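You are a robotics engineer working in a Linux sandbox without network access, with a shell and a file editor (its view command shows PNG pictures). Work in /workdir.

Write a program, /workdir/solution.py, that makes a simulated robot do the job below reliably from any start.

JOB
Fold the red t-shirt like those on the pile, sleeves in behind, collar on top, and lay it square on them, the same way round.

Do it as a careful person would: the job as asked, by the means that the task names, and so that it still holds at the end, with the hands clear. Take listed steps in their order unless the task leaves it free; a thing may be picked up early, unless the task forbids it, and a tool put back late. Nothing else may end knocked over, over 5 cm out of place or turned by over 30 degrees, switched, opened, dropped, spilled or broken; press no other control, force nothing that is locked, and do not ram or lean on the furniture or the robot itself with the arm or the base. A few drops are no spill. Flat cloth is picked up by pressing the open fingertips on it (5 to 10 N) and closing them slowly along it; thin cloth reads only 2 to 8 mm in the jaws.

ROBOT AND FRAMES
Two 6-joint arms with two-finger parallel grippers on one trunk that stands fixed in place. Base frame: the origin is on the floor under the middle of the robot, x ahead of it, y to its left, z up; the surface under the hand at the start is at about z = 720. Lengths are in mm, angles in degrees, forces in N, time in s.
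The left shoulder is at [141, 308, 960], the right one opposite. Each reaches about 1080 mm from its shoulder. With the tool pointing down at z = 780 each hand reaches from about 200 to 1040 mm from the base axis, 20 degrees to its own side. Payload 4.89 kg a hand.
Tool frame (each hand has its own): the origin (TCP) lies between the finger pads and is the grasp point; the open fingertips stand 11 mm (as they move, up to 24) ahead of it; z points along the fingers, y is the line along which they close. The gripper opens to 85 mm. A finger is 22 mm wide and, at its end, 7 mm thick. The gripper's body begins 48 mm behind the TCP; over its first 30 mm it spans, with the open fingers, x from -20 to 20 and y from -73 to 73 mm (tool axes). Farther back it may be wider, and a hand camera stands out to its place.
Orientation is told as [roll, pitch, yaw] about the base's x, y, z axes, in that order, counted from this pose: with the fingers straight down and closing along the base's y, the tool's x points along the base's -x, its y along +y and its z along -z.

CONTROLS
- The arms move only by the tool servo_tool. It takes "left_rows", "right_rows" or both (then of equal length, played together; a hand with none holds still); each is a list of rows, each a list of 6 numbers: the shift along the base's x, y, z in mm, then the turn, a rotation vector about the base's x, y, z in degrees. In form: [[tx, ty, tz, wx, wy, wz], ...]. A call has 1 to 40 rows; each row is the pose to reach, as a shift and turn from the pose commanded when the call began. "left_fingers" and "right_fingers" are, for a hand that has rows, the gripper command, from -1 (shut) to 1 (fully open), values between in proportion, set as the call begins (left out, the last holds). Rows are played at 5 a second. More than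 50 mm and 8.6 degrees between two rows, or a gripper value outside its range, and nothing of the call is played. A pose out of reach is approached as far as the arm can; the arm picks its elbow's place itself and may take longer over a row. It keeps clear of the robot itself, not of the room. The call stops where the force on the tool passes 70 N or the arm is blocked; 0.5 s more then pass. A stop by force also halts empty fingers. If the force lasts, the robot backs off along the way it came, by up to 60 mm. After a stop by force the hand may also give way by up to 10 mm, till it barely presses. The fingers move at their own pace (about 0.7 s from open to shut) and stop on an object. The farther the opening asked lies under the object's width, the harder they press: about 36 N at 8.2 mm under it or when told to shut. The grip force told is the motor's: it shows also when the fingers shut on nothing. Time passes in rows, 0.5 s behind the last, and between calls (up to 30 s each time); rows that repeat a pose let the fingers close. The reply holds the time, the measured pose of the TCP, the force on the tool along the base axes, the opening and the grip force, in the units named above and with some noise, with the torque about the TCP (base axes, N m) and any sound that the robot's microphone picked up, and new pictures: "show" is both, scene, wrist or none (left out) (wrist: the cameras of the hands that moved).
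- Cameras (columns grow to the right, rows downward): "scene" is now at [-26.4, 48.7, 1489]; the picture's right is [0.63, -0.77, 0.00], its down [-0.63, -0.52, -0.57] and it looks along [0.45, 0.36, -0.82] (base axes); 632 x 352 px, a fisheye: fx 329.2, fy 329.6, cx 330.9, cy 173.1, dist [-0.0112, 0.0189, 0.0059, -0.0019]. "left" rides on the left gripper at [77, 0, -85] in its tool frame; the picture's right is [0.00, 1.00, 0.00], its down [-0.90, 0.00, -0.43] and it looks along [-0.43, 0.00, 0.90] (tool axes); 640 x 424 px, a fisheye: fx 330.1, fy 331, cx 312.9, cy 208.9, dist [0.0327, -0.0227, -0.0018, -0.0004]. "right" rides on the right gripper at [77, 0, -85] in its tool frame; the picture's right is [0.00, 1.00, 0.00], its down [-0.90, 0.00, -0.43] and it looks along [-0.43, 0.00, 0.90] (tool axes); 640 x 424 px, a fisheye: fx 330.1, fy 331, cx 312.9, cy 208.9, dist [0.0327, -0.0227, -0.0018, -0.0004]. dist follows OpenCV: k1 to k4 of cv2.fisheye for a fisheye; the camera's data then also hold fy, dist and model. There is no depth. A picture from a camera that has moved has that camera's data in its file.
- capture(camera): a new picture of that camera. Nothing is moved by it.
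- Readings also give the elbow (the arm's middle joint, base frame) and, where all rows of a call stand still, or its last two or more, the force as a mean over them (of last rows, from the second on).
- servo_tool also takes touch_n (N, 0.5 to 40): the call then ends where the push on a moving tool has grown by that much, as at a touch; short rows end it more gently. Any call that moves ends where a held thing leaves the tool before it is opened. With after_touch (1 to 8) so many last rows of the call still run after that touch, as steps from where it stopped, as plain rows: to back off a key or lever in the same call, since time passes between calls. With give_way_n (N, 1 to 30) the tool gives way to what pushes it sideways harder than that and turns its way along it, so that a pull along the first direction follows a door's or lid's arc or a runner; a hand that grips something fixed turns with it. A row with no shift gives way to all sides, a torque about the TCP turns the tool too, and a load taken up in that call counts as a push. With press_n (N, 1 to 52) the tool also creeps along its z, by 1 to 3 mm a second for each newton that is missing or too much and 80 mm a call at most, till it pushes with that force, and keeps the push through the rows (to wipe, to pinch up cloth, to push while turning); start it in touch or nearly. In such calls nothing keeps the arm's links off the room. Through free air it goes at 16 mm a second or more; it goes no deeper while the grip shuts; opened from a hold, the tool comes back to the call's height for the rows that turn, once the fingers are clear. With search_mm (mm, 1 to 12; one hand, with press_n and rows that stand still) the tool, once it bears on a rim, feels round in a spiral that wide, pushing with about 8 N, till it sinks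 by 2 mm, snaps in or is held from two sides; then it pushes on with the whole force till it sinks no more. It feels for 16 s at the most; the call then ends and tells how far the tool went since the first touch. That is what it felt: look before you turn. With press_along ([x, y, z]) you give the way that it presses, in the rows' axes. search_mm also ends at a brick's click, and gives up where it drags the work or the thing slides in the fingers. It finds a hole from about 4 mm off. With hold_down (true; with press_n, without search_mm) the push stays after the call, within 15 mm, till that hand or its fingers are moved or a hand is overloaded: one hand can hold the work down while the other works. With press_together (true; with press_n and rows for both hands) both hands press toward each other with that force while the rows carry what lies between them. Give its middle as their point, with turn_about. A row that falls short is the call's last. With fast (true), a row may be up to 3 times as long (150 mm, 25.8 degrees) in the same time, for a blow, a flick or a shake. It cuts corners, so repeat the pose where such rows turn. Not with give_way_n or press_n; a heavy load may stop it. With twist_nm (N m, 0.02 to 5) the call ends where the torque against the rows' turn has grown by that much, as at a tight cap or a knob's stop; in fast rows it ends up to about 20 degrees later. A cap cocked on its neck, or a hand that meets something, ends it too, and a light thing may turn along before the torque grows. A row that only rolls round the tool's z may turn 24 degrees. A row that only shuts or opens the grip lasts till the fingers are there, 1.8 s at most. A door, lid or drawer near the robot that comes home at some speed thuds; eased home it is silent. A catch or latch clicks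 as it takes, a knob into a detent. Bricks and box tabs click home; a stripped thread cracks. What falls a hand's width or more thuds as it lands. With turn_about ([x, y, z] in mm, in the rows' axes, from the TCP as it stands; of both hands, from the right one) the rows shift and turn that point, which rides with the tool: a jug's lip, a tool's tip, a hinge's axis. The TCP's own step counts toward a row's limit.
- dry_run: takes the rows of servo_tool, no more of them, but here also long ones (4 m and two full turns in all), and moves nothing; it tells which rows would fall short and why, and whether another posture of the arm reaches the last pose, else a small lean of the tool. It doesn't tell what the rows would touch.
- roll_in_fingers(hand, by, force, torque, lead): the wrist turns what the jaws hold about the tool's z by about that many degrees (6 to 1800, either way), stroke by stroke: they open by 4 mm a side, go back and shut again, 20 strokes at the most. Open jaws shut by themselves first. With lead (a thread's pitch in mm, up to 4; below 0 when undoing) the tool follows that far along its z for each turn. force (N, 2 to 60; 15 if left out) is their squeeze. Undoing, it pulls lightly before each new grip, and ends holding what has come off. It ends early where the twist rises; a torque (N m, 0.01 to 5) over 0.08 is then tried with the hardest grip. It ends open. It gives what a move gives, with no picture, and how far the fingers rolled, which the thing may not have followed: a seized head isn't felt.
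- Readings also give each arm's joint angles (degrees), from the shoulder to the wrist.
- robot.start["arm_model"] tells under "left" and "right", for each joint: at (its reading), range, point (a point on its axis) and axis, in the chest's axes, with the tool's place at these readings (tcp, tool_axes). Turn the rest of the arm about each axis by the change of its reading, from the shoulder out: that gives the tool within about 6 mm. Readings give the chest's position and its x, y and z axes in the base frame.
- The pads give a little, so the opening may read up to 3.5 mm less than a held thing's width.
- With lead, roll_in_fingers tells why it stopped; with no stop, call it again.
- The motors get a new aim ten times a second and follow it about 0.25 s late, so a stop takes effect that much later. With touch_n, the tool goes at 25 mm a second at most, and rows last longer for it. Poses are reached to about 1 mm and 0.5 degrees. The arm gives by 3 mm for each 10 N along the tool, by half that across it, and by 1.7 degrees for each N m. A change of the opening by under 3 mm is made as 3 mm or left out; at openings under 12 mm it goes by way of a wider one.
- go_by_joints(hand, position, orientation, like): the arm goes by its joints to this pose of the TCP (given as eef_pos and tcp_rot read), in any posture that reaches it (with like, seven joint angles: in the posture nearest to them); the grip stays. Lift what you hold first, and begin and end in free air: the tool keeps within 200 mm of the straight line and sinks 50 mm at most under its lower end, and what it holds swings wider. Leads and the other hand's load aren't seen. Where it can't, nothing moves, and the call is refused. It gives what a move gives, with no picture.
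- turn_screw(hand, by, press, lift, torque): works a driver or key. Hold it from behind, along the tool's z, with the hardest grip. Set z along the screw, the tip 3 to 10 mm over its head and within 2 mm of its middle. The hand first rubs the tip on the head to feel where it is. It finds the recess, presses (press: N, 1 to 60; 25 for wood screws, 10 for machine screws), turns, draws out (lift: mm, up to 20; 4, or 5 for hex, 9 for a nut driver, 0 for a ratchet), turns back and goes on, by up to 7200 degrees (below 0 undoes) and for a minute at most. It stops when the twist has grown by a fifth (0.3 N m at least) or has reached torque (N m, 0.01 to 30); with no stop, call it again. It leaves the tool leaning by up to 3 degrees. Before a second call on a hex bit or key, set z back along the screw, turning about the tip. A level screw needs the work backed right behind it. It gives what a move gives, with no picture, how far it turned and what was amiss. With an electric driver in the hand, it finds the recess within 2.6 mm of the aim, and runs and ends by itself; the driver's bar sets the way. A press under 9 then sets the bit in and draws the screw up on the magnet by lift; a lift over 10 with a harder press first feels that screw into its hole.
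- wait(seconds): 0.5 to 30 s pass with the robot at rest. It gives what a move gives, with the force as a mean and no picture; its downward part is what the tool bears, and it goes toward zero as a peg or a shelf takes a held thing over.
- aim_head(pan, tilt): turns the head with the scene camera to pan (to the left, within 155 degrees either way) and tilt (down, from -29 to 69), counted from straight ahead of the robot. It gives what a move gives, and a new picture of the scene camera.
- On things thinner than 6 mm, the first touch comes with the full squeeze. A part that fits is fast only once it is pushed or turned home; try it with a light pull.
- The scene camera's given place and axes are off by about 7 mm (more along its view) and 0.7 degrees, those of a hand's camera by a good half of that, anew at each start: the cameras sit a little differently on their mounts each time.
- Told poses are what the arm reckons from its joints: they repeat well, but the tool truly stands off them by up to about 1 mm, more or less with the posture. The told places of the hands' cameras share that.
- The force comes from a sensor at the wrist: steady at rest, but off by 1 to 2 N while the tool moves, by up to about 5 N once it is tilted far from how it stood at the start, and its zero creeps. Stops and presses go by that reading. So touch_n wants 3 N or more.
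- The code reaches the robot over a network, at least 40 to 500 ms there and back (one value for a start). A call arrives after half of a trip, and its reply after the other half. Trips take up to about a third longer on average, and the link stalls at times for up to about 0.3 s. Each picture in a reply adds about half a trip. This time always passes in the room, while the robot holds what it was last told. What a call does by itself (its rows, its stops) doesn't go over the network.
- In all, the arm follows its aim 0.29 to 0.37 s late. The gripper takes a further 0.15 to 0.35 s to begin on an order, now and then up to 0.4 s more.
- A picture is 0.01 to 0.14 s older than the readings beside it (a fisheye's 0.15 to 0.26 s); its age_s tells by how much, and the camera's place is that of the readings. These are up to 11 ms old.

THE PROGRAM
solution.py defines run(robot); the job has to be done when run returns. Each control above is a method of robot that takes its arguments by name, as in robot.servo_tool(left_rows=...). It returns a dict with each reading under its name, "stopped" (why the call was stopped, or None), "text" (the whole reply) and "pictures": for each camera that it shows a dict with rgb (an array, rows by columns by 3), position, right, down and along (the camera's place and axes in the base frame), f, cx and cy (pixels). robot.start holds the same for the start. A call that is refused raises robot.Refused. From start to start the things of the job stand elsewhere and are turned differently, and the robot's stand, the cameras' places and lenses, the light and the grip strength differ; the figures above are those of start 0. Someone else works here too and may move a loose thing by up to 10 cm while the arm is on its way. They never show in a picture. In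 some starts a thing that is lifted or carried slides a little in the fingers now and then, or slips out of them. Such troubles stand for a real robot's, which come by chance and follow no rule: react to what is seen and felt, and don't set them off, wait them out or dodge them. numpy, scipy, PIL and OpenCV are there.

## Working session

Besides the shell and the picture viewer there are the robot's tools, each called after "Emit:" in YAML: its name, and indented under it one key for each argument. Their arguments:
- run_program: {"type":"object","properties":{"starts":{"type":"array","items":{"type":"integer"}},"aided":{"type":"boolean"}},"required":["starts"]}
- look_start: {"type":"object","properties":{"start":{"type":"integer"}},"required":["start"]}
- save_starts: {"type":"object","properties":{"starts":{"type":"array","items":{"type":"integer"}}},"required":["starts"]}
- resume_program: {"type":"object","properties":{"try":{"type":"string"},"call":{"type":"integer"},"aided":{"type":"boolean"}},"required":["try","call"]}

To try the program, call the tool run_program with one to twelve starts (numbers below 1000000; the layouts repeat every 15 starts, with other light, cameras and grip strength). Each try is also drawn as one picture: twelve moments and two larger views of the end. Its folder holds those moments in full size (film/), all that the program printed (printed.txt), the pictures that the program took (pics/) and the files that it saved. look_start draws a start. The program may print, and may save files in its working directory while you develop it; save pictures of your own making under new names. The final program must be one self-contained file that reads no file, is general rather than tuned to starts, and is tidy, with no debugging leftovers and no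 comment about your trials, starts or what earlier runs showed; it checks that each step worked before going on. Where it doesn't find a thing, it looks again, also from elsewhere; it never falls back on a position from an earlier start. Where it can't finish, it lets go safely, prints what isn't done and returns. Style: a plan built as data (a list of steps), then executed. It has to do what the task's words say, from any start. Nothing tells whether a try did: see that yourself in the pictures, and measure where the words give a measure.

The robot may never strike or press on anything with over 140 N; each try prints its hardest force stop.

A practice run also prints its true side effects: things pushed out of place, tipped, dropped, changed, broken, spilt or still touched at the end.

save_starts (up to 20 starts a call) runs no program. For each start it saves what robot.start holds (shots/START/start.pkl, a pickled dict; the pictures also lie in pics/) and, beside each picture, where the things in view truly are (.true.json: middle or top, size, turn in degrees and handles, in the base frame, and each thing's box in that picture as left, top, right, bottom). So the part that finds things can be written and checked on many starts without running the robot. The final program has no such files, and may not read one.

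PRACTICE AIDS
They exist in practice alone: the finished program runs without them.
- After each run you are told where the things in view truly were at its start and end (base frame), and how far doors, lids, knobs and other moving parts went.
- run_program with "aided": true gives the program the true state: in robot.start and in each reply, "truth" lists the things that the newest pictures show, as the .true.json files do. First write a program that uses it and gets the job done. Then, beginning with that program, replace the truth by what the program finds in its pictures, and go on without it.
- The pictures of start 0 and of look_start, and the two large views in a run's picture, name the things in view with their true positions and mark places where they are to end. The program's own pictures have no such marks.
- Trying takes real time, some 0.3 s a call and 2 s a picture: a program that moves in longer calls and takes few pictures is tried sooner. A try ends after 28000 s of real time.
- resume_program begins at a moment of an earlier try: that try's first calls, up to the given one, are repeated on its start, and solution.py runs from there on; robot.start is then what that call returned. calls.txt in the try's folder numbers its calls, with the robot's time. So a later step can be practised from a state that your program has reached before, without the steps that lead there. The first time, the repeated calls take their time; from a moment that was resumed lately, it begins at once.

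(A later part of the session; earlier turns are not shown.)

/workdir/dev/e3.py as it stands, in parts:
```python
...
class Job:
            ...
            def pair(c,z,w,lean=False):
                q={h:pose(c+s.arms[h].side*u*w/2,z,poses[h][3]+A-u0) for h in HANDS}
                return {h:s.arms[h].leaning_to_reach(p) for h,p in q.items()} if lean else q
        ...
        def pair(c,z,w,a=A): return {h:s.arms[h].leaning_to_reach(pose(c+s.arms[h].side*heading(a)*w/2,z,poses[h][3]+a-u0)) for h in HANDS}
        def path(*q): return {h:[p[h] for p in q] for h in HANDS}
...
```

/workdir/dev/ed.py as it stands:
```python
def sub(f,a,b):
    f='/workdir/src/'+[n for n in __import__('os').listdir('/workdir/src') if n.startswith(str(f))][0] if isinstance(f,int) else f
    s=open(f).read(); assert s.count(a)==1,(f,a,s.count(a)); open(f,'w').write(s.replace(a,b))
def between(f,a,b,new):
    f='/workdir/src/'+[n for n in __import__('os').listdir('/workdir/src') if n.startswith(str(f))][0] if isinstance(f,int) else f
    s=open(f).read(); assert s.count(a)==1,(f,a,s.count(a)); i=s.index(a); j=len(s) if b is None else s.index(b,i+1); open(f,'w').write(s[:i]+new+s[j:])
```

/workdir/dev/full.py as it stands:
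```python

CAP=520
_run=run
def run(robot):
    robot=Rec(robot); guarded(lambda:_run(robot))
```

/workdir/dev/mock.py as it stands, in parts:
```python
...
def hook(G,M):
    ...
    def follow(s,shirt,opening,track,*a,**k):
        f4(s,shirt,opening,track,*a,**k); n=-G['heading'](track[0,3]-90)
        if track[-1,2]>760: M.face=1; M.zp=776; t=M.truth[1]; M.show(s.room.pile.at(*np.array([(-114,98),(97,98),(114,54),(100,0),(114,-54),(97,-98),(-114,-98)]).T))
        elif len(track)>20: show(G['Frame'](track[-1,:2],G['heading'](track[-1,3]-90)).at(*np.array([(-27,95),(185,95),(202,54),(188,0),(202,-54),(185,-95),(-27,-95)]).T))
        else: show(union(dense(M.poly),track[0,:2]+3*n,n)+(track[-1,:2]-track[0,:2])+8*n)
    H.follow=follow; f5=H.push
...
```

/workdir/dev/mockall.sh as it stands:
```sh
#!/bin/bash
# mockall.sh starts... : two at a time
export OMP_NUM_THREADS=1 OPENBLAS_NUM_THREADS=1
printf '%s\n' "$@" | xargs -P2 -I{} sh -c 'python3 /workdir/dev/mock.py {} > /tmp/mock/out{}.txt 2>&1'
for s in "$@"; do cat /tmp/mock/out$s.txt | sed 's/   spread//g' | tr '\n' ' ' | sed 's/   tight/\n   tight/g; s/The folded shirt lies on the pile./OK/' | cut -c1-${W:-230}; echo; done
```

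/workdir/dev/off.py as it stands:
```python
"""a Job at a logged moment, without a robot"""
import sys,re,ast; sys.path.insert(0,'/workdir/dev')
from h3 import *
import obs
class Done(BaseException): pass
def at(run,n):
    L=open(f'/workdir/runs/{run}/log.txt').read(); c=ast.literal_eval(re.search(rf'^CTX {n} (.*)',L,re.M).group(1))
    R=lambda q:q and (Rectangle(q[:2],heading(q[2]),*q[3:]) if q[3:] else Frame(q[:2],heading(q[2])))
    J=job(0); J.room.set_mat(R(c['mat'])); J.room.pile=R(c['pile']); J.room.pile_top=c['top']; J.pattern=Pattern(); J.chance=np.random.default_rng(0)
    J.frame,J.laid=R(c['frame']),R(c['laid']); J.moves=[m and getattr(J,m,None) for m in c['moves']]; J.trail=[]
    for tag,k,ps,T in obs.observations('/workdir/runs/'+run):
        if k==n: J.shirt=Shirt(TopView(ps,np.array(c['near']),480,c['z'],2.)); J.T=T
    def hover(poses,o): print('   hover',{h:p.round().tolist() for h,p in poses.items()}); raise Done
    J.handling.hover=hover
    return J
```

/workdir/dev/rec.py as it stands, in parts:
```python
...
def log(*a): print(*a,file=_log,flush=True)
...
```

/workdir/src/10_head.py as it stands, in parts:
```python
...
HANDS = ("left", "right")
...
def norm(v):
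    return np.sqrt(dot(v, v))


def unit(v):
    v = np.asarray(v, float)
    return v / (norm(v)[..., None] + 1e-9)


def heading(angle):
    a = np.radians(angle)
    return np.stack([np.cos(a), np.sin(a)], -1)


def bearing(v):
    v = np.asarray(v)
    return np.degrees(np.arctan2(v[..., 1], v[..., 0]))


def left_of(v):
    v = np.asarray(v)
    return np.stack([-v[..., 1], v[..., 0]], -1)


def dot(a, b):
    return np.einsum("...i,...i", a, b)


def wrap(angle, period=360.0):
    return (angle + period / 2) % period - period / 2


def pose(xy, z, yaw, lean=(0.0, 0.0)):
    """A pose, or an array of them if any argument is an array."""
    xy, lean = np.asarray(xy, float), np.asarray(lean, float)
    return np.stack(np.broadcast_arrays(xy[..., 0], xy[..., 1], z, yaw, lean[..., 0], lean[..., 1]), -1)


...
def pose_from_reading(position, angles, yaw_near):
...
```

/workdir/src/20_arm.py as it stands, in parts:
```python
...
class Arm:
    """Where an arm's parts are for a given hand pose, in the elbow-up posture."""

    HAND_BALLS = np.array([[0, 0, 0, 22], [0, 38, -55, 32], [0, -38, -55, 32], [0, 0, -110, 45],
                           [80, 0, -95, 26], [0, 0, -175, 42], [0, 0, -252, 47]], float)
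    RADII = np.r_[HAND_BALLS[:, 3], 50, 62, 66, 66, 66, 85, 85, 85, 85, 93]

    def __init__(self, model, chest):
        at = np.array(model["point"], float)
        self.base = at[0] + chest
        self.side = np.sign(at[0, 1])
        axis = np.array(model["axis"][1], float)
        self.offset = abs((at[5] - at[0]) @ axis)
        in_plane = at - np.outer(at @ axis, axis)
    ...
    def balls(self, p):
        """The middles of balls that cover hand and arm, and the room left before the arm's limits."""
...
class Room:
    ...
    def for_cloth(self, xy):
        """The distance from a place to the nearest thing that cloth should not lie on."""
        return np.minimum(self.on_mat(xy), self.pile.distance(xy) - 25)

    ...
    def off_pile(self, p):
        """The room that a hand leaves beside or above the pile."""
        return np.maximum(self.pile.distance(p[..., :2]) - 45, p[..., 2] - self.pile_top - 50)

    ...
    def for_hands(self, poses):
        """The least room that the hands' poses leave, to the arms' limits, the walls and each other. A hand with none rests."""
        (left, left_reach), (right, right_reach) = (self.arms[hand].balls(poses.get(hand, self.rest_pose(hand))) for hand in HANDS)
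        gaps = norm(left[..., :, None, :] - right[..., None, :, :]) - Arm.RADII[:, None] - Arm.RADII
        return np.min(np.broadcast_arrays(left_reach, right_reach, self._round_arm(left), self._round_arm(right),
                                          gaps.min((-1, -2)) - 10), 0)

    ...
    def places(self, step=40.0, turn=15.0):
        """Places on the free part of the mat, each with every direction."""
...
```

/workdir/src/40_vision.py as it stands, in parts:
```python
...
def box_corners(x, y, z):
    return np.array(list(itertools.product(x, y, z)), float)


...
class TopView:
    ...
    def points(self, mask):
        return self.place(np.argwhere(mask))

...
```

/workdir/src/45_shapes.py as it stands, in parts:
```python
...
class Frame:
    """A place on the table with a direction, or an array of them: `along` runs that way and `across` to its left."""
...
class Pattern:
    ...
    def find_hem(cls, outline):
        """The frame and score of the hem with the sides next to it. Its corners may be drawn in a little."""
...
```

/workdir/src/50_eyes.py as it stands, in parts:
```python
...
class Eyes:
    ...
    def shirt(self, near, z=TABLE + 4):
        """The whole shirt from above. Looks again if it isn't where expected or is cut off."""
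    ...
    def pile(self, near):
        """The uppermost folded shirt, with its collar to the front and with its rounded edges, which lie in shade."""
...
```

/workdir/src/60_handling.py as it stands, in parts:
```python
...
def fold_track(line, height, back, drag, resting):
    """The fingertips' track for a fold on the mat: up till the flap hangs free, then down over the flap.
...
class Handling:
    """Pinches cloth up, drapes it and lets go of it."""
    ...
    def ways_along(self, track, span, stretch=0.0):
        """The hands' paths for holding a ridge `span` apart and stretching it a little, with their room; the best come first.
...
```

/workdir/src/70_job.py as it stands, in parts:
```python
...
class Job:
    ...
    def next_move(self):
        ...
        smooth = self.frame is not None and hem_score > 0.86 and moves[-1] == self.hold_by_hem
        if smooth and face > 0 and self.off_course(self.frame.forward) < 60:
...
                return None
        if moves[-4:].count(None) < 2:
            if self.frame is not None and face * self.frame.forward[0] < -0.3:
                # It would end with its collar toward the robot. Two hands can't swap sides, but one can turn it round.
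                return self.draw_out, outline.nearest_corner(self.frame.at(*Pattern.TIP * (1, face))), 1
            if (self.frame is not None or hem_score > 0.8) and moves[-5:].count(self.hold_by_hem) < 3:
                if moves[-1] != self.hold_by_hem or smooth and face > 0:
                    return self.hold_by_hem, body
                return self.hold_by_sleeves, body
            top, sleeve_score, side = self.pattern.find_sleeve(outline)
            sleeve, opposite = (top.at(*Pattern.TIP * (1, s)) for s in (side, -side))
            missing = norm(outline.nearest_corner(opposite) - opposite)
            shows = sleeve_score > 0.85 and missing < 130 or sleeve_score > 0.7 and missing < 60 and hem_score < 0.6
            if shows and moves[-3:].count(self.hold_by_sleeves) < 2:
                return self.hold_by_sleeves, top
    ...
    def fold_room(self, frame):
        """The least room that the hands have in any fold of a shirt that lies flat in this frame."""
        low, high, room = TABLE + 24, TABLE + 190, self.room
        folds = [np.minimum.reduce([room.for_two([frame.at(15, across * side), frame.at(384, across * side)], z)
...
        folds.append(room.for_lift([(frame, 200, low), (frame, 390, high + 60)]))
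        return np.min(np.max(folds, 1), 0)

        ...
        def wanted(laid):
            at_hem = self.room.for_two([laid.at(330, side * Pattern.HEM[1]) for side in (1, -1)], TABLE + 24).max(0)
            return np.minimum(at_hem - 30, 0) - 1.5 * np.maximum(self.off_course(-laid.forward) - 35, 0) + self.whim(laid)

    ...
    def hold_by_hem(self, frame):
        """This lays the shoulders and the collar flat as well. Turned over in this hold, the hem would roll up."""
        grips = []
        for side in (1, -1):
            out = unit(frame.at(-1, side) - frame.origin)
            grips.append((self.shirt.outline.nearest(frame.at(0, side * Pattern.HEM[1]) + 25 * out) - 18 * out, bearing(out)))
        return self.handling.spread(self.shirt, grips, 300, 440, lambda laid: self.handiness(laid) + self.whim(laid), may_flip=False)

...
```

```bash
cd /workdir && cat > /tmp/e.py <<'EOF'
import sys; sys.path.insert(0,'/workdir/dev')
from ed import *
between(60,"    def landing(","    def ways_along",'''    def landing(self, pair, shirt, span, along, heights, wanted, may_flip):
        """Where best to draw out the shirt that this pair of hands holds: a score, the frame and the hands' line."""
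        room, run = self.room, along[0]
        lying = np.copysign(1, dot(shirt.points.mean(0) - pair.middle, heading(pair.angle - 90)))

        def ranked(end, angle):
            frame, line = Frame(end, heading(angle)), 90 + wrap(angle + 90 * lying - 90, 180 if may_flip else 360)
            cloth = np.min([room.for_cloth(frame.at(back, wide * side)) for side in (-1, 0, 1) for back, wide
                            in ((-35, span / 2), (run * 0.3, 200), (run * 0.6, 250), (run - 70, 200), (run, 130))], 0)
            cloth[abs(line - 90) > 100] = -1e3
            keep = np.flatnonzero(cloth > min(cloth.max() - 30, -15))
            frame, line, cloth = (part[keep[::len(keep) // 3000 + 1]] for part in (frame, line, cloth))
            drawn = [pair.at(frame.at(back), z, line, span) for back, z in zip(along, heights)]
            lifted = [pair.lifted(frame.at(run), heights[0], line, share) for share in np.linspace(0, 1, 5)]
            clear = np.min([*map(room.for_hands, lifted + drawn), *(room.off_pile(p) for poses in drawn for p in poses.values())], 0)
            score = (np.minimum(np.minimum(cloth, clear + 25), 35) + 2 * np.minimum(clear - 5, 0) + wanted(frame)
                     - 0.03 * abs(line - 90) - 0.02 * abs(line - pair.angle) - 0.01 * norm(frame.at(run) - pair.middle))
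            for hand in HANDS:
                lean = norm(drawn[0][hand][:, 4:])
                score -= 0.1 * lean + 0.4 * np.maximum(lean - 25, 0) + 2 * norm(drawn[-2][hand][:, 4:])
            score[clear < -10] = -np.inf
            order = np.argsort(-score)
            return score[order], frame[order], line[order]

        rough = ranked(*room.places(20.0, 7.5))[1][:6]
        nudges = box_corners((-10, -5, 0, 5, 10), (-10, -5, 0, 5, 10), (-4, -2, 0, 2, 4))
        fine = ranked((rough.origin[:, None] + nudges[:, :2]).reshape(-1, 2), np.add.outer(bearing(rough.forward), nudges[:, 2]).ravel())
        return [part[0] for part in fine]

''')
EOF
python3 /tmp/e.py && python3 dev/build.py dev/full.py && cat > dev/k26.py <<'EOF'
"""best landing of the hem hold at logged moments, with the true room for the folds: k26.py RUN:n ..."""
import sys,time; sys.path.insert(0,'/workdir/dev')
from off import *
_l=Handling.landing
def true_room(J,fr):
    out=[]; half=J.room.pile.size[1]/2-12
    for side,drag in ((1,25),(-1,0)):
        low,high=fr.at(15,side*half),fr.at(384,side*half); line=Frame((low+high)/2,-side*left_of(unit(high-low)))
        out.append(round(max(r for r,g in J.handling.ways_along(fold_track(line,170,162,drag,12),369,10)[:4])))
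        fr=Frame(fr.at(0,-0),fr.forward)
    return out
def landing(s,pair,*a):
    t=time.process_time(); r=_l(s,pair,*a); t=time.process_time()-t; fr=r[1]; f2=Frame(fr.at(-19),fr.forward)
    print('   ',{h:p[[0,1,3]].round().tolist() for h,p in pair.first.items()},'score',round(float(r[0])) if np.isfinite(r[0]) else r[0],fr.origin.round(),round(float(bearing(fr.forward)),1),'fold_room',J.fold_room(fr).round(),J.fold_room(f2).round(),'true',true_room(J,fr),true_room(J,f2),f'{t:.1f}s'); return r
Handling.landing=landing
if __name__=='__main__':
  for a in sys.argv[1:]:
    r,n=a.split(':'); J=at(r,int(n)); print(a); body,_=J.pattern.find_hem(J.shirt.outline); J.moves.append(J.hold_by_hem)
    try: J.hold_by_hem(body)
    except Done: pass
    except Trouble as e: print(e)
EOF
python3 dev/k26.py 028_start101:167 028_start101:186 028_start86:71; grep -h -A14 ">> hold_by_hem" runs/028_start{101,86,83,77,92}/log.txt | grep "= hold_by_hem"; for s in 101 86 83 77 92 76 78 82 87 88; do grep -h  "= hold_by_hem\|= flat_frame\|>> fold_side 1" runs/028_start$s/log.txt | grep -A1 "= hold_by_hem" | grep -v "^--" | tr '\n' ' '; echo; done
```

```text
028_start101:167
    {'left': [487.0, -295.0, -66.0], 'right': [390.0, -563.0, 24.0]} score -31 [ 364. -166.] -20.5 fold_room -0.0 -5.0 true [19, 17] [18, 13] 1.5s
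    {'left': [487.0, -295.0, -66.0], 'right': [390.0, -563.0, -156.0]} score -31 [ 364. -166.] -20.5 fold_room -0.0 -5.0 true [19, 17] [18, 13] 1.5s
    {'left': [486.0, -292.0, 114.0], 'right': [390.0, -563.0, 24.0]} score -34 [ 368. -156.] -22.5 fold_room 7.0 3.0 true [19, 25] [26, 21] 1.7s
    {'left': [486.0, -292.0, 114.0], 'right': [390.0, -563.0, -156.0]} score -38 [ 364. -156.] -20.5 fold_room 6.0 2.0 true [12, 23] [20, 20] 1.7s
   hover {'left': [487.0, -295.0, 744.0, -66.0, 0.0, 0.0], 'right': [390.0, -563.0, 744.0, 24.0, 0.0, 0.0]}
028_start101:186
    {'left': [388.0, -105.0, -52.0], 'right': [355.0, -377.0, 38.0]} score -51 [ 364. -166.] -20.5 fold_room -0.0 -5.0 true [19, 17] [18, 13] 1.4s
    {'left': [388.0, -105.0, -52.0], 'right': [355.0, -377.0, -142.0]} score -51 [ 364. -166.] -20.5 fold_room -0.0 -5.0 true [19, 17] [18, 13] 1.5s
   hover {'left': [388.0, -105.0, 744.0, -52.0, 0.0, 0.0], 'right': [355.0, -377.0, 744.0, 38.0, 0.0, 0.0]}
028_start86:71
    {'left': [476.0, -256.0, -67.0], 'right': [356.0, -501.0, 23.0]} score -16 [ 362. -146.] -22.5 fold_room 10.0 7.0 true [27, 28] [30, 20] 1.6s
    {'left': [476.0, -256.0, -67.0], 'right': [356.0, -501.0, -157.0]} score -16 [ 362. -146.] -22.5 fold_room 10.0 7.0 true [27, 28] [30, 20] 1.5s
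    {'left': [476.0, -256.0, 113.0], 'right': [356.0, -501.0, 23.0]} score -16 [ 362. -146.] -22.5 fold_room 10.0 7.0 true [27, 28] [30, 20] 1.7s
    {'left': [476.0, -256.0, 113.0], 'right': [356.0, -501.0, -157.0]} score -16 [ 362. -146.] -22.5 fold_room 10.0 7.0 true [27, 28] [30, 20] 1.7s
   hover {'left': [476.0, -256.0, 744.0, -67.0, 0.0, 0.0], 'right': [356.0, -501.0, 744.0, 23.0, 0.0, 0.0]}
  = hold_by_hem F([ 673.5 -421.5] 142.5)
  = hold_by_hem F([ 373.5 -241.5] -7.5)
  = hold_by_hem F([ 373.5 -241.5] -7.5)
  = hold_by_hem F([ 347.3 -131.5] -22.5)
  = hold_by_hem F([338.  -49.8] -22.5)
  = hold_by_hem F([ 379.8 -131.7] 0.0)
  = hold_by_hem F([679.   46.5] -127.5)
  = hold_by_hem F([679.    6.5] -135.0)
  = hold_by_hem F([ 379.  -133.5] 0.0)
  = hold_by_hem F([ 673.5 -421.5] 142.5)   = flat_frame F([ 688.4 -434.8] 139.4)   = hold_by_hem F([ 373.5 -241.5] -7.5)   = flat_frame F([ 358.3 -240.2] -6.5)   = hold_by_hem F([ 373.5 -241.5] -7.5)   = flat_frame F([ 360.7 -240.7] -7.5) 
  = hold_by_hem F([ 347.3 -131.5] -22.5)   = flat_frame F([ 336.9 -126.1] -22.7) 
  = hold_by_hem F([338.  -49.8] -22.5)   = flat_frame F([324.  -45.2] -22.9) 
  = hold_by_hem F([ 379.8 -131.7] 0.0)   = flat_frame F([ 369.4 -132.3] -0.6) 
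  = hold_by_hem F([679.   46.5] -127.5)   = flat_frame F([690.   55.4] -126.4)   = hold_by_hem F([679.    6.5] -135.0)   = flat_frame F([682.7  14.4] -134.5)   = hold_by_hem F([ 379.  -133.5] 0.0) 
  = hold_by_hem F([331.6  89.1] 0.0)   = flat_frame F([320.1  93.3] 0.3) 
  = hold_by_hem F([363.8 152.1] -7.5)   = flat_frame F([349.7 151.3] -7.5) 
  = hold_by_hem F([356.6 123.8] -7.5)   = flat_frame F([344.  125.2] -8.0) 
  = hold_by_hem F([426.7 233.5] 0.0)   = flat_frame F([411.6 230.9] -1.0) 
  = hold_by_hem F([371.4  20.6] 15.0)   = flat_frame F([361.8  19.8] 14.5) 
```

```bash
cd /workdir && diff -r old/src_j0 src | cut -c1-170 | head -90; cat dev/h1.py | head -40
```

```text
diff -r old/src_j0/20_arm.py src/20_arm.py
150c150
<         xy = xy[self.for_cloth(xy) > 100]
---
>         xy = xy[self.for_cloth(xy) > 60]
diff -r old/src_j0/60_handling.py src/60_handling.py
226,243c226,249
<         end, angle = room.places(20.0, 7.5)
<         line = 90 + wrap(angle + 90 * lying - 90, 180 if may_flip else 360)
<         frame = Frame(end, heading(angle))
<         cloth = np.min([room.for_cloth(frame.at(back, wide * side)) for side in (-1, 0, 1) for back, wide
<                         in ((-35, span / 2), (run * 0.3, 200), (run * 0.6, 250), (run - 70, 200), (run, 130))], 0)
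<         cloth[abs(line - 90) > 100] = -np.inf
<         keep = np.flatnonzero(cloth > min(cloth.max() - 30, -15))
<         frame, line, cloth = (part[keep[::len(keep) // 3000 + 1]] for part in (frame, line, cloth))
<         drawn = [pair.at(frame.at(back), z, line, span) for back, z in zip(along, heights)]
<         lifted = [pair.lifted(frame.at(run), heights[0], line, share) for share in np.linspace(0, 1, 5)]
<         clear = np.min([*map(room.for_hands, lifted + drawn), *(room.off_pile(p) for poses in drawn for p in poses.values())], 0)
<         score = (np.minimum(np.minimum(cloth, clear + 25), 35) + 2 * np.minimum(clear - 5, 0) + wanted(frame)
<                  - 0.03 * abs(line - 90) - 0.02 * abs(line - pair.angle) - 0.01 * norm(frame.at(run) - pair.middle))
<         for hand in HANDS:
<             lean = norm(drawn[0][hand][:, 4:])
<             score -= 0.1 * lean + 0.4 * np.maximum(lean - 25, 0) + 2 * norm(drawn[-2][hand][:, 4:])
<         i = np.argmax(np.where(clear > -10, score, -np.inf))
<         return score[i] if clear[i] > -10 else -np.inf, frame[i], line[i]
---
> 
>         def ranked(end, angle):
>             frame, line = Frame(end, heading(angle)), 90 + wrap(angle + 90 * lying - 90, 180 if may_flip else 360)
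>             cloth = np.min([room.for_cloth(frame.at(back, wide * side)) for side in (-1, 0, 1) for back, wide
>                             in ((-35, span / 2), (run * 0.3, 200), (run * 0.6, 250), (run - 70, 200), (run, 130))], 0)
>             cloth[abs(line - 90) > 100] = -1e3
>             keep = np.flatnonzero(cloth > min(cloth.max() - 30, -15))
>             frame, line, cloth = (part[keep[::len(keep) // 3000 + 1]] for part in (frame, line, cloth))
>             drawn = [pair.at(frame.at(back), z, line, span) for back, z in zip(along, heights)]
>             lifted = [pair.lifted(frame.at(run), heights[0], line, share) for share in np.linspace(0, 1, 5)]
>             clear = np.min([*map(room.for_hands, lifted + drawn), *(room.off_pile(p) for poses in drawn for p in poses.values())], 0)
>             score = (np.minimum(np.minimum(cloth, clear + 25), 35) + 2 * np.minimum(clear - 5, 0) + wanted(frame)
>                      - 0.03 * abs(line - 90) - 0.02 * abs(line - pair.angle) - 0.01 * norm(frame.at(run) - pair.middle))
>             for hand in HANDS:
>                 lean = norm(drawn[0][hand][:, 4:])
>                 score -= 0.1 * lean + 0.4 * np.maximum(lean - 25, 0) + 2 * norm(drawn[-2][hand][:, 4:])
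>             score[clear < -10] = -np.inf
>             order = np.argsort(-score)
>             return score[order], frame[order], line[order]
> 
>         rough = ranked(*room.places(20.0, 7.5))[1][:6]
>         nudges = box_corners((-10, -5, 0, 5, 10), (-10, -5, 0, 5, 10), (-4, -2, 0, 2, 4))
>         fine = ranked((rough.origin[:, None] + nudges[:, :2]).reshape(-1, 2), np.add.outer(bearing(rough.forward), nudges[:, 2]).ravel())
>         return [part[0] for part in fine]
diff -r old/src_j0/70_job.py src/70_job.py
11c11
<     GIVE = 10.0          # a folded shirt grows this much wider while it hangs
---
>     GIVE = 15.0          # a folded shirt grows this much wider while it hangs
81c81
<             if self.fold_room(self.frame) > (-25 if moves[-4:].count(self.hold_by_hem) > 1 else -5):
---
>             if self.fold_room(self.frame) > (-12 if moves[-4:].count(self.hold_by_hem) > 1 else -5):
132c132
<                                     for across, z in ((120, low), (150, low + 45), (-60, high))]) for side in (1, -1)]
---
>                                     for across, z in ((120, low), (150, low + 45), (-80, high))]) for side in (1, -1)]
139c139
<         return 0.4 * np.minimum(room - 25, 0) + 2 * np.minimum(room, 0) - 0.5 * np.maximum(self.off_course(frame.forward) - 15, 0)
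---
>         return 0.4 * np.minimum(room - 25, 0) + 4 * np.minimum(room, 0) - 0.5 * np.maximum(self.off_course(frame.forward) - 15, 0)
185,186c185,186
<         """Fold one side with its sleeve in behind. The fold is pulled taut, and runs inward at the hem, which is to lie hidden."""
<         frame, half = self.frame, self.room.pile.size[1] / 2 - 9
---
>         """Fold one side with its sleeve in behind. The fold is pulled taut as it is made."""
>         frame, half = self.frame, self.room.pile.size[1] / 2 - 12
190c190
<         low, high = frame.at(15, fold - 4 * side), frame.at(length - 44, fold)
---
>         low, high = frame.at(15, fold), frame.at(length - 44, fold)
import sys,pickle,glob,numpy as np
exec(''.join(open(f).read() for f in sorted(glob.glob('/workdir/src/*.py'))))
S=pickle.load(open('/workdir/shots/0/start.pkl','rb')); arms={h:Arm(S['arm_model'][h],np.array([0,0,960.])) for h in HANDS}
def setup(mat,pile):
    R=Room(arms); R.set_mat(Rectangle(mat[:2],heading(mat[2]),1200,800)); R.pile=Rectangle(pile[:2],heading(pile[2]),229,189); R.pile_top=762
    J=Job.__new__(Job); J.room=R; H=Hands.__new__(Hands); H.room=R; H.arms=arms; J.hands=H; J.handling=Handling(H,None); return J
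def true_room(J,frame):
    out=[]
    for side,drag in ((1,25),(-1,0)):
        low,high=frame.at(15,side*97),frame.at(384,side*100); line=Frame((low+high)/2,-side*left_of(unit(high-low))); track=fold_track(line,160,152,drag,12)
        track=np.vstack([track,track[-1]+np.r_[-40*unit(track[-1,4:]),0,0,0,0]]); along=heading(track[:,3]); lifted=np.arange(len(track))[:,None]>0; rs=[]
        for share,parted in itertools.product((1,.5,0),(0,8,16)):
            paths=[with_tips_at(track[:,:2]+o*along,track[:,2],track[:,3],share*28*track[:,4:]-parted*np.sign(o)*along*lifted) for o in (184,-184)]
            rs.append(max(o[1] for o in J.handling.shares(*paths)))
        out.append(round(max(rs)))
    return out
if __name__=='__main__':
    J=setup((407,-496,45.5),(173,-756,-21)); R=J.room
    xy,a=R.places(); fr=Frame(xy,heading(a))
    cloth=np.min([R.for_cloth(fr.at(b,w*s)) for s in (-1,0,1) for b,w in ((-35,145),(147,200),(308,250),(440,200),(510,130))],0); k=cloth>-10
    fr=Frame(xy[k],heading(a[k])); h=J.handiness(fr); print(k.sum())
    for i in np.argsort(-h)[:25]:
        f=Frame(fr.origin[i],fr.forward[i]); print(f.origin,a[k][i],round(h[i]),round(cloth[k][i]),true_room(J,f))
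    f=Frame((407,-298),heading(0)); print(J.handiness(f),true_room(J,f))
```

```bash
cd /workdir && grep -h -B3 "would meet" runs/02[3-8]*/log.txt | grep -v "^--" | cut -c1-220 | head -70
```

```text
#13 [120] t=278.1 n=6 show=scene  |r 454 -702 972.6 r 8 0 -104 F 1 -0 -1 w7.3
#14 [134] t=280.0 n=5 show=scene  |r 357 -677 888.7 r 16 -0 -104 F 0 -0 -1 w7.3
#15 [146] t=281.6 n=5 show=scene  |r 292 -660 832.3 r 22 -0 -105 F 0 0 -2 w7.3
      right hand out of reach, approached as far as the arm can: row 4 (row 4: the arm would meet the robot's body; short by 18.0 mm and 1.0 degrees)
#124 [2220] t=303.2 n=9 left=-0.29 right=-0.29  |l 716 433 845.9 r -0 12 -3 F -0 0 -1 w30.0 |r 346 448 844.6 r 12 9 -2 F 0 0 0 w30.0
#125 [2223] t=305.6 n=7 left=1.0  |l 435 367 1219.9 r -11 6 29 F 0 -1 1 w85.0
#126 [2228] t=307.6 n=8 right=1.0  |r 387 371 927.6 r 13 6 4 F 0 0 1 w85.0
      right hand out of reach, approached as far as the arm can: row 2 (row 2: the arm would meet the other arm; short by 33.0 mm and 2.0 degrees)
#202 [3653] t=498.7 n=9 left=-0.29 right=-0.29  |l 732 453 845.9 r -0 12 -0 F -0 0 -1 w30.0 |r 350 451 844.8 r 11 8 0 F 0 0 0 w30.0
#203 [3655] t=501.1 n=7 left=1.0  |l 452 360 1219.7 r -11 6 28 F -0 -1 0 w85.0
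#204 [3660] t=503.0 n=8 right=1.0  |r 397 367 932.5 r 13 6 7 F 1 0 1 w85.0
      right hand out of reach, approached as far as the arm can: row 2 (row 2: the arm would meet the other arm; short by 25.0 mm and 1.0 degrees)
#152 [2573] t=323.9 n=9 left=-0.29 right=-0.29  |l 752 411 845.4 r 0 12 -6 F 0 -1 -0 w30.3 |r 367 445 844.9 r 12 9 -5 F -0 1 1 w29.9
#153 [2580] t=326.2 n=8 left=1.0  |l 462 345 1220.3 r -11 6 26 F -0 -0 -0 w85.3
#154 [2583] t=327.9 n=8 right=1.0  |r 410 363 930.4 r 14 6 2 F -0 1 1 w85.3
      right hand out of reach, approached as far as the arm can: row 2 (row 2: the arm would meet the other arm; short by 29.0 mm and 2.0 degrees)
      the right wrist leant on something, up to 18 N
  = put_down None
#157 [2595] t=336.0 n=8 left=1.0 right=1.0  |l 466 342 1228.2 r -14 6 27 F -1 -0 -0 w85.3 |r 410 363 930.3 r 14 6 2 F -0 0 1 w85.3
      right hand out of reach, approached as far as the arm can: row 2 (row 2: the arm would meet the other arm; short by 65.0 mm and 4.0 degrees) / the right wrist leant on something, up to 15 N
#159 [2601] t=341.0 n=6 right=0.18  |r 410 363 930.3 r 14 6 2 F -1 0 1 w50.3
  = put_down None
#160 [2605] t=342.9 n=8 left=1.0 right=1.0  |l 466 342 1228.3 r -14 6 27 F -1 -0 -0 w85.3 |r 410 363 930.3 r 14 6 2 F -1 0 1 w85.3
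      right hand out of reach, approached as far as the arm can: row 2 (row 2: the arm would meet the other arm; short by 65.0 mm and 4.0 degrees)
#162 [2612] t=347.9 n=6 right=0.18  |r 410 363 930.3 r 14 6 2 F -1 0 1 w50.3
  = put_down None
#163 [2615] t=349.5 n=8 left=1.0 right=1.0  |l 466 342 1228.3 r -14 6 27 F -1 -0 -0 w85.3 |r 410 363 930.3 r 14 6 2 F -1 0 1 w85.3
      right hand out of reach, approached as far as the arm can: row 2 (row 2: the arm would meet the other arm; short by 65.0 mm and 4.0 degrees)
#13 [53] t=23.1 n=2   |r 206 -751 854.4 r 0 0 -75 F 0 -0 -0 w0.0
  = feel_height 760.60
#14 [56] t=25.6 n=9   |l 267 -180 1219.7 r 0 -0 -111 F -1 0 -0 w85.1 |r 386 -700 1220.6 r -0 0 -40 F -0 -0 -0 w0.0
      left hand out of reach, approached as far as the arm can: row 8 (row 8: the arm would meet the other arm; short by 4.0 mm and 1.0 degrees)
#61 [1080] t=113.5 n=1 left=-1.0 right=-1.0  |l 274 -69 748.2 r 1 0 -134 F 2 -1 4 w4.3 |r 606 -338 746.3 r 0 0 59 F -1 0 4 w2.8
#62 [1145] t=116.3 n=10   |l 171 -174 1130.1 r 0 -0 -134 F 0 -1 -1 w4.3 |r 505 -430 1129.0 r -0 -0 60 F 1 1 -0 w2.8
#63 [1177] t=118.1 n=4 touch_n=3.5 touch |l 158 -164 1129.8 r 0 -0 -133 F 2 -1 -1 w4.3 |r 518 -440 1128.8 r 0 -0 60 F -2 2 0 w2.8
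      right hand out of reach, approached as far as the arm can: row 3 (row 3: the arm would meet the other arm; short by 6.0 mm and 0.0 degrees)
>> hold_by_sleeves F([858.6 139.2] 116.3)
#55 [783] t=113.5 n=8 right=-0.06  |r 516 315 811.6 r 0 0 109 F -0 1 0 w39.7
#56 [787] t=116.7 n=8 left=-0.06  |l 904 508 826.4 r -0 -0 -38 F -0 -0 1 w40.3
      left hand out of reach, approached as far as the arm can: row 8 (row 8: the arm would meet the other arm; short by 16.0 mm and 1.0 degrees)
!! trouble in hold_by_sleeves an arm did not get where it was sent
#57 [790] t=119.6 n=8 left=0.18  |l 904 509 900.4 r -0 -0 -38 F 0 -0 -0 w50.5
#58 [794] t=122.3 n=8 right=0.18  |r 516 315 841.8 r -0 -0 109 F 0 1 0 w49.6
      right hand out of reach, approached as far as the arm can: row 7 (row 7: the arm would meet the other arm; short by 27.0 mm and 0.0 degrees)
>> hold_by_sleeves F([858.3 139.4] 116.3)
#63 [818] t=136.5 n=8 right=-0.06  |r 517 316 811.6 r 0 0 108 F -0 1 1 w40.0
#64 [823] t=139.7 n=8 left=-0.06  |l 905 509 828.0 r -0 -0 -37 F -0 0 1 w40.0
      left hand out of reach, approached as far as the arm can: row 8 (row 8: the arm would meet the other arm; short by 18.0 mm and 1.0 degrees)
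!! trouble in hold_by_sleeves an arm did not get where it was sent
#65 [826] t=142.3 n=8 left=0.18  |l 905 509 900.0 r -0 -0 -37 F -0 -0 -0 w49.9
#66 [829] t=145.0 n=8 right=0.18  |r 516 316 840.4 r 0 0 108 F -0 1 -0 w49.9
      right hand out of reach, approached as far as the arm can: row 7 (row 7: the arm would meet the other arm; short by 29.0 mm and 0.0 degrees)
```

```bash
cd /workdir && cat > dev/k27.py <<'EOF'
import sys; sys.path.insert(0,'/workdir/dev')
from off import *
J=at('028_start75',54)
for g in ({'left':pose((904,508),826.4,-38),'right':pose((516,315),811.6,109)},{'left':pose((904,508),900,-38),'right':pose((516,315),841.8,109)},
          {'left':pose((267,-180),1219.7,-111),'right':pose((386,-700),1220.6,-40)},{'left':pose((158,-164),1129.8,-133),'right':pose((518,-440),1128.8,60)}):
    B={h:arms[h].balls(g[h])[0] for h in g}; G=norm(B['left'][:,None]-B['right'][None])-Arm.RADII[:,None]-Arm.RADII
    o=np.argsort(G.ravel())[:5]; print([(tuple(map(int,np.unravel_index(i,G.shape))),round(G.ravel()[i])) for i in o],J.room.for_hands(g))
    i,j=np.unravel_index(o[0],G.shape); print(B['left'][i].round(),B['right'][j].round())
g={'left':pose((904,508),826.4,-38),'right':pose((516,315),811.6,109)}
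for h in g: print(h,np.c_[arms[h].balls(g[h])[0].round(),Arm.RADII][5:])
EOF
python3 dev/k27.py; python3 - <<'EOF'
import pickle
import sys
f=open('/workdir/runs/028_start75/shots.pkl','rb')
EOF
ls runs/028_start75; grep -n "^ *5[5-8]\b" runs/028_start75/calls.txt | cut -c1-300
```

```text
[((13, 6), 22), ((14, 7), 41), ((13, 7), 59), ((14, 6), 64), ((13, 5), 92)] 12.366981715933292
[ 445.  385. 1182.] [ 516.  315. 1064.]
[((13, 6), 19), ((14, 7), 40), ((13, 7), 50), ((14, 6), 68), ((13, 5), 85)] 8.649758037426068
[ 433.  381. 1201.] [ 516.  315. 1094.]
[((5, 13), 43), ((3, 13), 46), ((2, 14), 50), ((6, 13), 61), ((3, 14), 66)] 32.771159183875056
[ 267. -180. 1395.] [ 136. -287. 1378.]
[((3, 14), 16), ((6, 13), 20), ((5, 14), 32), ((0, 15), 38), ((1, 14), 41)] 6.422720146055497
[ 158. -164. 1240.] [  71. -282. 1243.]
left [[ 904.  508. 1001.   42.]
 [ 904.  508. 1078.   47.]
 [ 807.  482. 1068.   50.]
 [ 773.  611. 1068.   62.]
 [ 682.  587. 1097.   66.]
 [ 591.  563. 1125.   66.]
 [ 501.  538. 1153.   66.]
 [ 410.  514. 1182.   85.]
 [ 445.  385. 1182.   85.]
 [ 329.  354. 1108.   85.]
 [ 210.  322. 1033.   85.]
 [  95.  291.  960.   93.]]
right [[ 516.  315.  987.   42.]
 [ 516.  315. 1064.   47.]
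 [ 451.  239. 1054.   50.]
 [ 552.  152. 1054.   62.]
 [ 491.   80. 1080.   66.]
 [ 429.    9. 1105.   66.]
 [ 367.  -63. 1131.   66.]
 [ 306. -135. 1157.   85.]
 [ 204.  -47. 1157.   85.]
 [ 123. -141. 1092.   85.]
 [  40. -238. 1025.   85.]
 [ -42. -333.  960.   93.]]
calls.txt
film
film.png
log.txt
obs.pkl
pics
printed.txt
shots.pkl
solution.py
55:55 113.5 s servo_tool
56:56 116.7 s servo_tool
57:57 119.6 s servo_tool
58:58 122.3 s servo_tool
```

```bash
cd /workdir && cat > dev/k28.py <<'EOF'
"""least gaps between the arms' balls at poses that were reached"""
import sys,re,glob; sys.path.insert(0,'/workdir/dev')
from h3 import *
rec=[]
for f in sorted(glob.glob('/workdir/runs/02[3-8]*/log.txt')):
    L=open(f).read().split('\n'); P={}
    for k,l in enumerate(L):
        if not l.startswith('#'): continue
        for m in re.finditer(r'\|([lr]) (\S+) (\S+) (\S+) r (\S+) (\S+) (\S+)',l):
            v=[float(x) for x in m.groups()[1:]]; P[{'l':'left','r':'right'}[m.group(1)]]=pose_from_reading(v[:3],v[3:],0)
        if len(P)==2:
            B={h:arms[h].balls(P[h])[0] for h in P}; G=norm(B['left'][:,None]-B['right'][None])-Arm.RADII[:,None]-Arm.RADII
            rec.append((f.split('/')[3],l.split()[0],'meet the other' in L[k+1],G))
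for b in (12,13,14,15):
    print('ball',b); rows=sorted(((min(G[b].min(),G[:,b].min()),r,n,bad,int(G[b].argmin() if G[b].min()<G[:,b].min() else G[:,b].argmin())) for r,n,bad,G in rec))[:16]
    print(' ; '.join(f"{g:.0f} {r[2:]}{n} v{o}{' BAD' if bad else ''}" for g,r,n,bad,o in rows))
EOF
python3 dev/k28.py
```

```text
ball 12
51 8_start86#151 v2 ; 53 6_start71#169 v2 ; 53 5_start56#179 v2 ; 56 5_start34#230 v6 ; 61 8_start86#143 v2 ; 61 8_start83#140 v2 ; 61 6_start71#161 v2 ; 62 5_start38#162 v2 ; 62 5_start38#173 v2 ; 75 5_start56#171 v2 ; 76 5_start39#74 v6 ; 81 5_start32#252 v6 ; 82 5_start36#152 v6 ; 84 5_start36#74 v6 ; 85 5_start56#163 v2 ; 88 5_start44#119 v6
ball 13
18 8_start75#66 v6 BAD ; 19 8_start75#58 v6 BAD ; 20 5_start35#107 v6 ; 20 6_start68#63 v6 BAD ; 22 8_start75#64 v6 BAD ; 22 8_start75#56 v6 BAD ; 25 6_start60#62 v6 ; 28 6_start60#61 v6 ; 29 6_start71#62 v7 ; 30 6_start71#63 v7 ; 31 5_start30#56 v6 ; 32 6_start68#62 v6 ; 32 5_start32#76 v4 ; 34 6_start69#45 v6 ; 34 5_start30#170 v6 ; 39 5_start34#230 v7
ball 14
-5 5_start30#202 v7 ; -3 5_start34#230 v7 ; -1 5_start36#152 v7 ; -0 5_start32#252 v7 ; -0 5_start39#74 v7 ; 8 5_start37#235 v7 ; 8 5_start30#124 v7 ; 9 5_start37#94 v7 ; 11 5_start35#93 v7 ; 11 5_start36#144 v7 ; 11 5_start36#74 v7 ; 12 5_start44#119 v7 ; 14 8_start75#145 v7 ; 15 8_start87#93 v7 ; 16 6_start65#93 v7 ; 16 6_start60#94 v7
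ball 15
12 5_start30#120 v7 ; 12 5_start30#198 v7 ; 13 6_start60#94 v7 ; 14 5_start30#194 v7 ; 15 5_start30#116 v7 ; 17 5_start30#197 v7 ; 17 5_start30#119 v7 ; 18 5_start36#148 v7 ; 19 5_start36#144 v7 ; 20 6_start60#93 v7 ; 21 5_start30#200 v7 ; 22 5_start30#121 v7 ; 22 5_start30#202 v7 ; 22 5_start30#199 v7 ; 22 5_start41#247 v6 ; 22 5_start30#122 v7
```

```bash
cd /workdir && cat > /tmp/e.py <<'EOF'
import sys; sys.path.insert(0,'/workdir/dev')
from ed import *
sub(20,"66, 66, 66, 85, 85, 85, 85, 93]","66, 66, 66, 85, 106, 85, 85, 93]")
sub(70,"(-12 if moves[-4:].count(self.hold_by_hem) > 1 else -5)","(-25 if moves[-4:].count(self.hold_by_hem) > 1 else -10)")
sub(70,"""            if (self.frame is not None or hem_score > 0.8) and moves[-5:].count(self.hold_by_hem) < 3:
""","""            hem_shows = self.frame is not None or hem_score > (0.74 if moves[-1] == self.hold_by_sleeves else 0.8)
            if hem_shows and moves[-5:].count(self.hold_by_hem) < 3:
""")
EOF
python3 /tmp/e.py; for r in runs/02[5-8]*; do grep -A4 "^OBS hold_by_sleeves" $r/log.txt | grep "find_hem" | sed "s|^|$r |"; done | awk '{print $NF, $1}' | tr -d ')' | sort -n | awk '{printf "%s:%s ", $1, substr($2,8)}'; echo; grep -h -A12 "^OBS fold_side" runs/02[68]*/log.txt | grep "= edge" | awk 'NR%2==1{print $NF}' | tr -d ')' | sort -n | tr '\n' ' '
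```

```text
0.32:5_start37 0.36:8_start101 0.37:8_start101 0.38:8_start84 0.44:8_start75 0.44:8_start92 0.45:8_start75 0.45:8_start92 0.50:5_start38 0.51:6_start72 0.59:6_start72 0.66:5_start38 0.79:8_start84 0.83:8_start76 0.84:5_start32 0.85:8_start75 0.86:5_start56 0.86:6_start68 0.87:5_start31 0.87:8_start83 0.88:5_start30 0.88:5_start32 0.88:6_start61 0.88:6_start64 0.88:6_start65 0.88:6_start67 0.88:6_start68 0.88:8_start86 0.89:5_start30 0.89:5_start37 0.89:8_start78 0.89:8_start88 0.90:5_start34 0.90:5_start37 0.90:6_start60 0.91:5_start34 0.91:6_start71 0.91:8_start77 0.91:8_start82 0.91:8_start87 0.93:6_start69 0.93:8_start101 0.94:5_start34 0.94:5_start41 0.95:5_start35 0.95:5_start44 0.95:6_start69 0.95:6_start74 0.96:5_start38 0.96:8_start84 0.96:8_start84 0.97:5_start36 0.97:6_start62 0.97:6_start68 0.98:5_start31 0.98:5_start41 0.98:8_start101 0.98:8_start92 0.99:5_start32 
0.10 1.07 1.15 1.20 1.26 1.52 1.60 1.63 1.87 1.92 2.05 2.24 2.26 2.56 2.70 3.10 3.13 3.20 3.28 3.32 3.33 3.34 3.56 3.64 3.85 4.01 4.09 4.22 4.45 4.77 4.84 5.33 6.16 6.33 6.71 6.98 7.53 7.56 15.66 17.49 
```

```bash
cd /workdir && sed -i 's/track\[0,:2\]+3\*n,n/track[0,:2]+5*n,n/' dev/mock.py && python3 dev/build.py dev/full.py && time W=420 dev/mockall.sh 0 1 2 3 4 5 6 7 8 9 10 11 12 13 14
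```

```text
start 0    out [597. 605.] 90.0; 495 [802. 315.] 174.0; 460 [827. 295.] 162.0; 300 [387.  15.] 43.0;OK t 179.4 stops 0 cpu 21 

start 1    out [429. 316.] 120.0; 495 [859. 106.] -180.0; 460 [874. 106.] 178.0; 300 [314.  66.] 0.0;OK t 185.8 stops 0 cpu 21 

start 2    out [521.  48.] 105.0; 495 [ 716. -182.] -162.0; 460 [ 711. -237.] -176.0; 300 [ 371. -122.] -4.0;   push False [ 567. -374.] -9;   push True [ 377. -680.] -55;OK t 216.2 stops 0 cpu 17 

start 3    out [433. 272.] 135.0; 495 [843. 107.] -180.0; 460 [863. 122.] 178.0; 300 [343. 112.] -2.0;OK t 177.4 stops 0 cpu 21 

start 4    out [433. 310.] 135.0; 495 [823. 115.] -180.0; 460 [863. 140.] 178.0; 300 [358. 140.] -3.0;OK t 176.8 stops 0 cpu 17 

start 5    out [443. 596.] 105.0; 495 [833. 286.] 170.0; 460 [853. 246.] 168.0; 300 [398. 186.] 3.0;OK t 181.6 stops 0 cpu 18 

start 6    out [435. 410.] 90.0; 495 [820. 220.] -180.0; 460 [825. 240.] 176.0; 300 [395. 240.] 0.0;OK t 186.2 stops 0 cpu 18 

start 7    out [440. 360.] 120.0; 495 [870. 120.] -180.0; 460 [890. 110.] 174.0; 300 [335. 105.] -4.0;OK t 178.0 stops 0 cpu 18 

start 8    out [419.   5.] 90.0; 495 [ 349. -285.] 11.0; 460 [ 569. -360.] 128.0; 300 [339. -35.] -26.0;   push False [ 520. -379.] -24;   push True [ 215. -749.] -55;OK t 222.4 stops 0 cpu 23 

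start 9    out [724. 269.] 45.0; 495 [669. -46.] 131.0; 460 [854. 154.] 176.0; 300 [374. 179.] -2.0;OK t 187.0 stops 0 cpu 16 

start 10    out [472. 322.] 90.0; 495 [842. 152.] -178.0; 460 [882. 147.] 172.0; 300 [342.  72.] 5.0;OK t 178.4 stops 0 cpu 18 

start 11    out [445. -98.] 105.0; 495 [ 355. -358.] 13.0; 460 [ 675. -503.] 162.0; 300 [ 350. -128.] -28.0;   push False [ 244. -785.] -26;   push False [ 420. -423.] -26;   push True [ 242. -782.] -27;   push True [ 171. -753.] -17;OK t 246.0 stops 0 cpu 25 

start 12    out [484. 413.] 90.0; 495 [379. 243.] -5.0; 460 [749. 278.] 176.0; 300 [374. 268.] 0.0;OK t 186.0 stops 0 cpu 18 

start 13    out [469. 319.] 75.0; 495 [839. 114.] -180.0; 460 [859. 154.] 178.0; 300 [359.  39.] 13.0;OK t 177.8 stops 0 cpu 17 

start 14    out [410. 259.] 90.0; 495 [655.  59.] 154.0; 460 [780. 139.] -180.0; 300 [360. 114.] 5.0;OK t 181.0 stops 0 cpu 17 

real	2m34.256s
user	4m45.844s
sys	0m4.702s
```

```bash
cd /workdir && python3 dev/build.py && awk 'length>132{print FILENAME":"FNR": "length}' solution.py; python3 -m pyflakes solution.py 2>&1 | head; python3 -m pycodestyle --max-line-length=135 solution.py 2>&1 | head -20; python3 - <<'EOF'
import ast,re
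s=open('/workdir/solution.py').read(); t=ast.parse(s)
names=set()
for n in ast.walk(t):
    if isinstance(n,(ast.FunctionDef,ast.ClassDef)): names.add(n.name)
    if isinstance(n,ast.Assign):
        for x in ast.walk(n):
            if isinstance(x,ast.Name) and isinstance(x.ctx,ast.Store) and x.id.isupper(): names.add(x.id)
            if isinstance(x,ast.Attribute) and isinstance(x.ctx,ast.Store): names.add(x.attr)
print([n for n in names if len(re.findall(r'\b'+n+r'\b',s))<2])
# unused locals/args
for f in ast.walk(t):
    if isinstance(f,ast.FunctionDef):
        st={x.id for x in ast.walk(f) if isinstance(x,ast.Name) and isinstance(x.ctx,ast.Store)}|{a.arg for a in f.args.args}
        ld={x.id for x in ast.walk(f) if isinstance(x,ast.Name) and isinstance(x.ctx,ast.Load)}
        u=st-ld-{'_','self','cls'}
        if u: print(f.name,u)
print(re.findall(r'[^\n]*\n\n# -----[^\n]*',s)[:10])
print(len(re.findall(r'\n\n\n\n',s)))
EOF
```

```text
solution.py:1080: 134
solution.py:1105: 133
solution.py:1159: 133
solution.py:1171: 137
solution.py:1241: 141
solution.py:1246: 133
solution.py:1428: 133
python3.13: No module named pyflakes
python3.13: No module named pycodestyle
['__getitem__', 'on_plane']
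['\n\n# ---------------------------------------------------------------- geometry', '\n\n# ---------------------------------------------------------------- arms', '\n\n# ---------------------------------------------------------------- motion', '                raise Trouble("an arm did not get where it was sent")\n\n# ---------------------------------------------------------------- pictures', '\n\n# ---------------------------------------------------------------- shapes', '\n\n# ---------------------------------------------------------------- looking', '\n\n# ---------------------------------------------------------------- handling cloth', '\n\n# ---------------------------------------------------------------- the job', '\n\n# ---------------------------------------------------------------- the plan']
1
```

```bash
cd /workdir && grep -ln "on_plane\|\.rays(" dev/{fin,seq,k23,k24,off,obs,sv,h1,h3,rec,y4}.py; grep -n "rays\|on_plane" src/*; for n in 1080 1105 1159 1171 1241 1246 1428; do sed -n ${n}p solution.py; done; grep -n -B3 -A1 '^$' solution.py | awk 'BEGIN{c=0}{if($0~/^[0-9]+:$/){c++; if(c>2)print}else c=0}'
```

```text
src/10_head.py:84:    return np.stack(np.broadcast_arrays(xy[..., 0], xy[..., 1], z, yaw, lean[..., 0], lean[..., 1]), -1)
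src/20_arm.py:125:        return np.min(np.broadcast_arrays(left_reach, right_reach, self._round_arm(left), self._round_arm(right),
src/20_arm.py:143:        return np.min(np.broadcast_arrays(*(self.for_two([frame.at(along, 68), frame.at(along, -68)], z, 360, 8 * (z > HOVER_Z))
src/40_vision.py:43:    def rays(self, pixels):
src/40_vision.py:50:    def on_plane(self, pixels, z):
src/40_vision.py:51:        rays = self.rays(pixels)
src/40_vision.py:52:        return self.origin[:2] + rays[..., :2] * ((z - self.origin[2]) / rays[..., 2:])
            hands.move({hand: [raised(hands.at[hand], max(hands.at[hand][2], HOVER_Z)), raised(p, HOVER_Z + 50), raised(p, p[2] + 40)]
                         - 0.03 * abs(last[:, 3] - first[3]) - 0.1 * norm(high[:, 4:]) - 2 * norm(first[4:]) + 35 * side * way[:, 1])
            clear = np.min([*map(room.for_hands, lifted + drawn), *(room.off_pile(p) for poses in drawn for p in poses.values())], 0)
        fine = ranked((rough.origin[:, None] + nudges[:, :2]).reshape(-1, 2), np.add.outer(bearing(rough.forward), nudges[:, 2]).ravel())
        return {hand: arm.leaning_to_reach(pose(middle + arm.side * width / 2 * heading(angle), z, self.first[hand][3] + angle - self.angle))
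        return self.at(self.middle + (middle - self.middle) * np.asarray(share)[..., None], np.interp(share, (0, 0.7), (HOVER_Z, z)),
        return self.handling.spread(self.shirt, grips, 300, 440, lambda laid: self.handiness(laid) + self.whim(laid), may_flip=False)
925:
```

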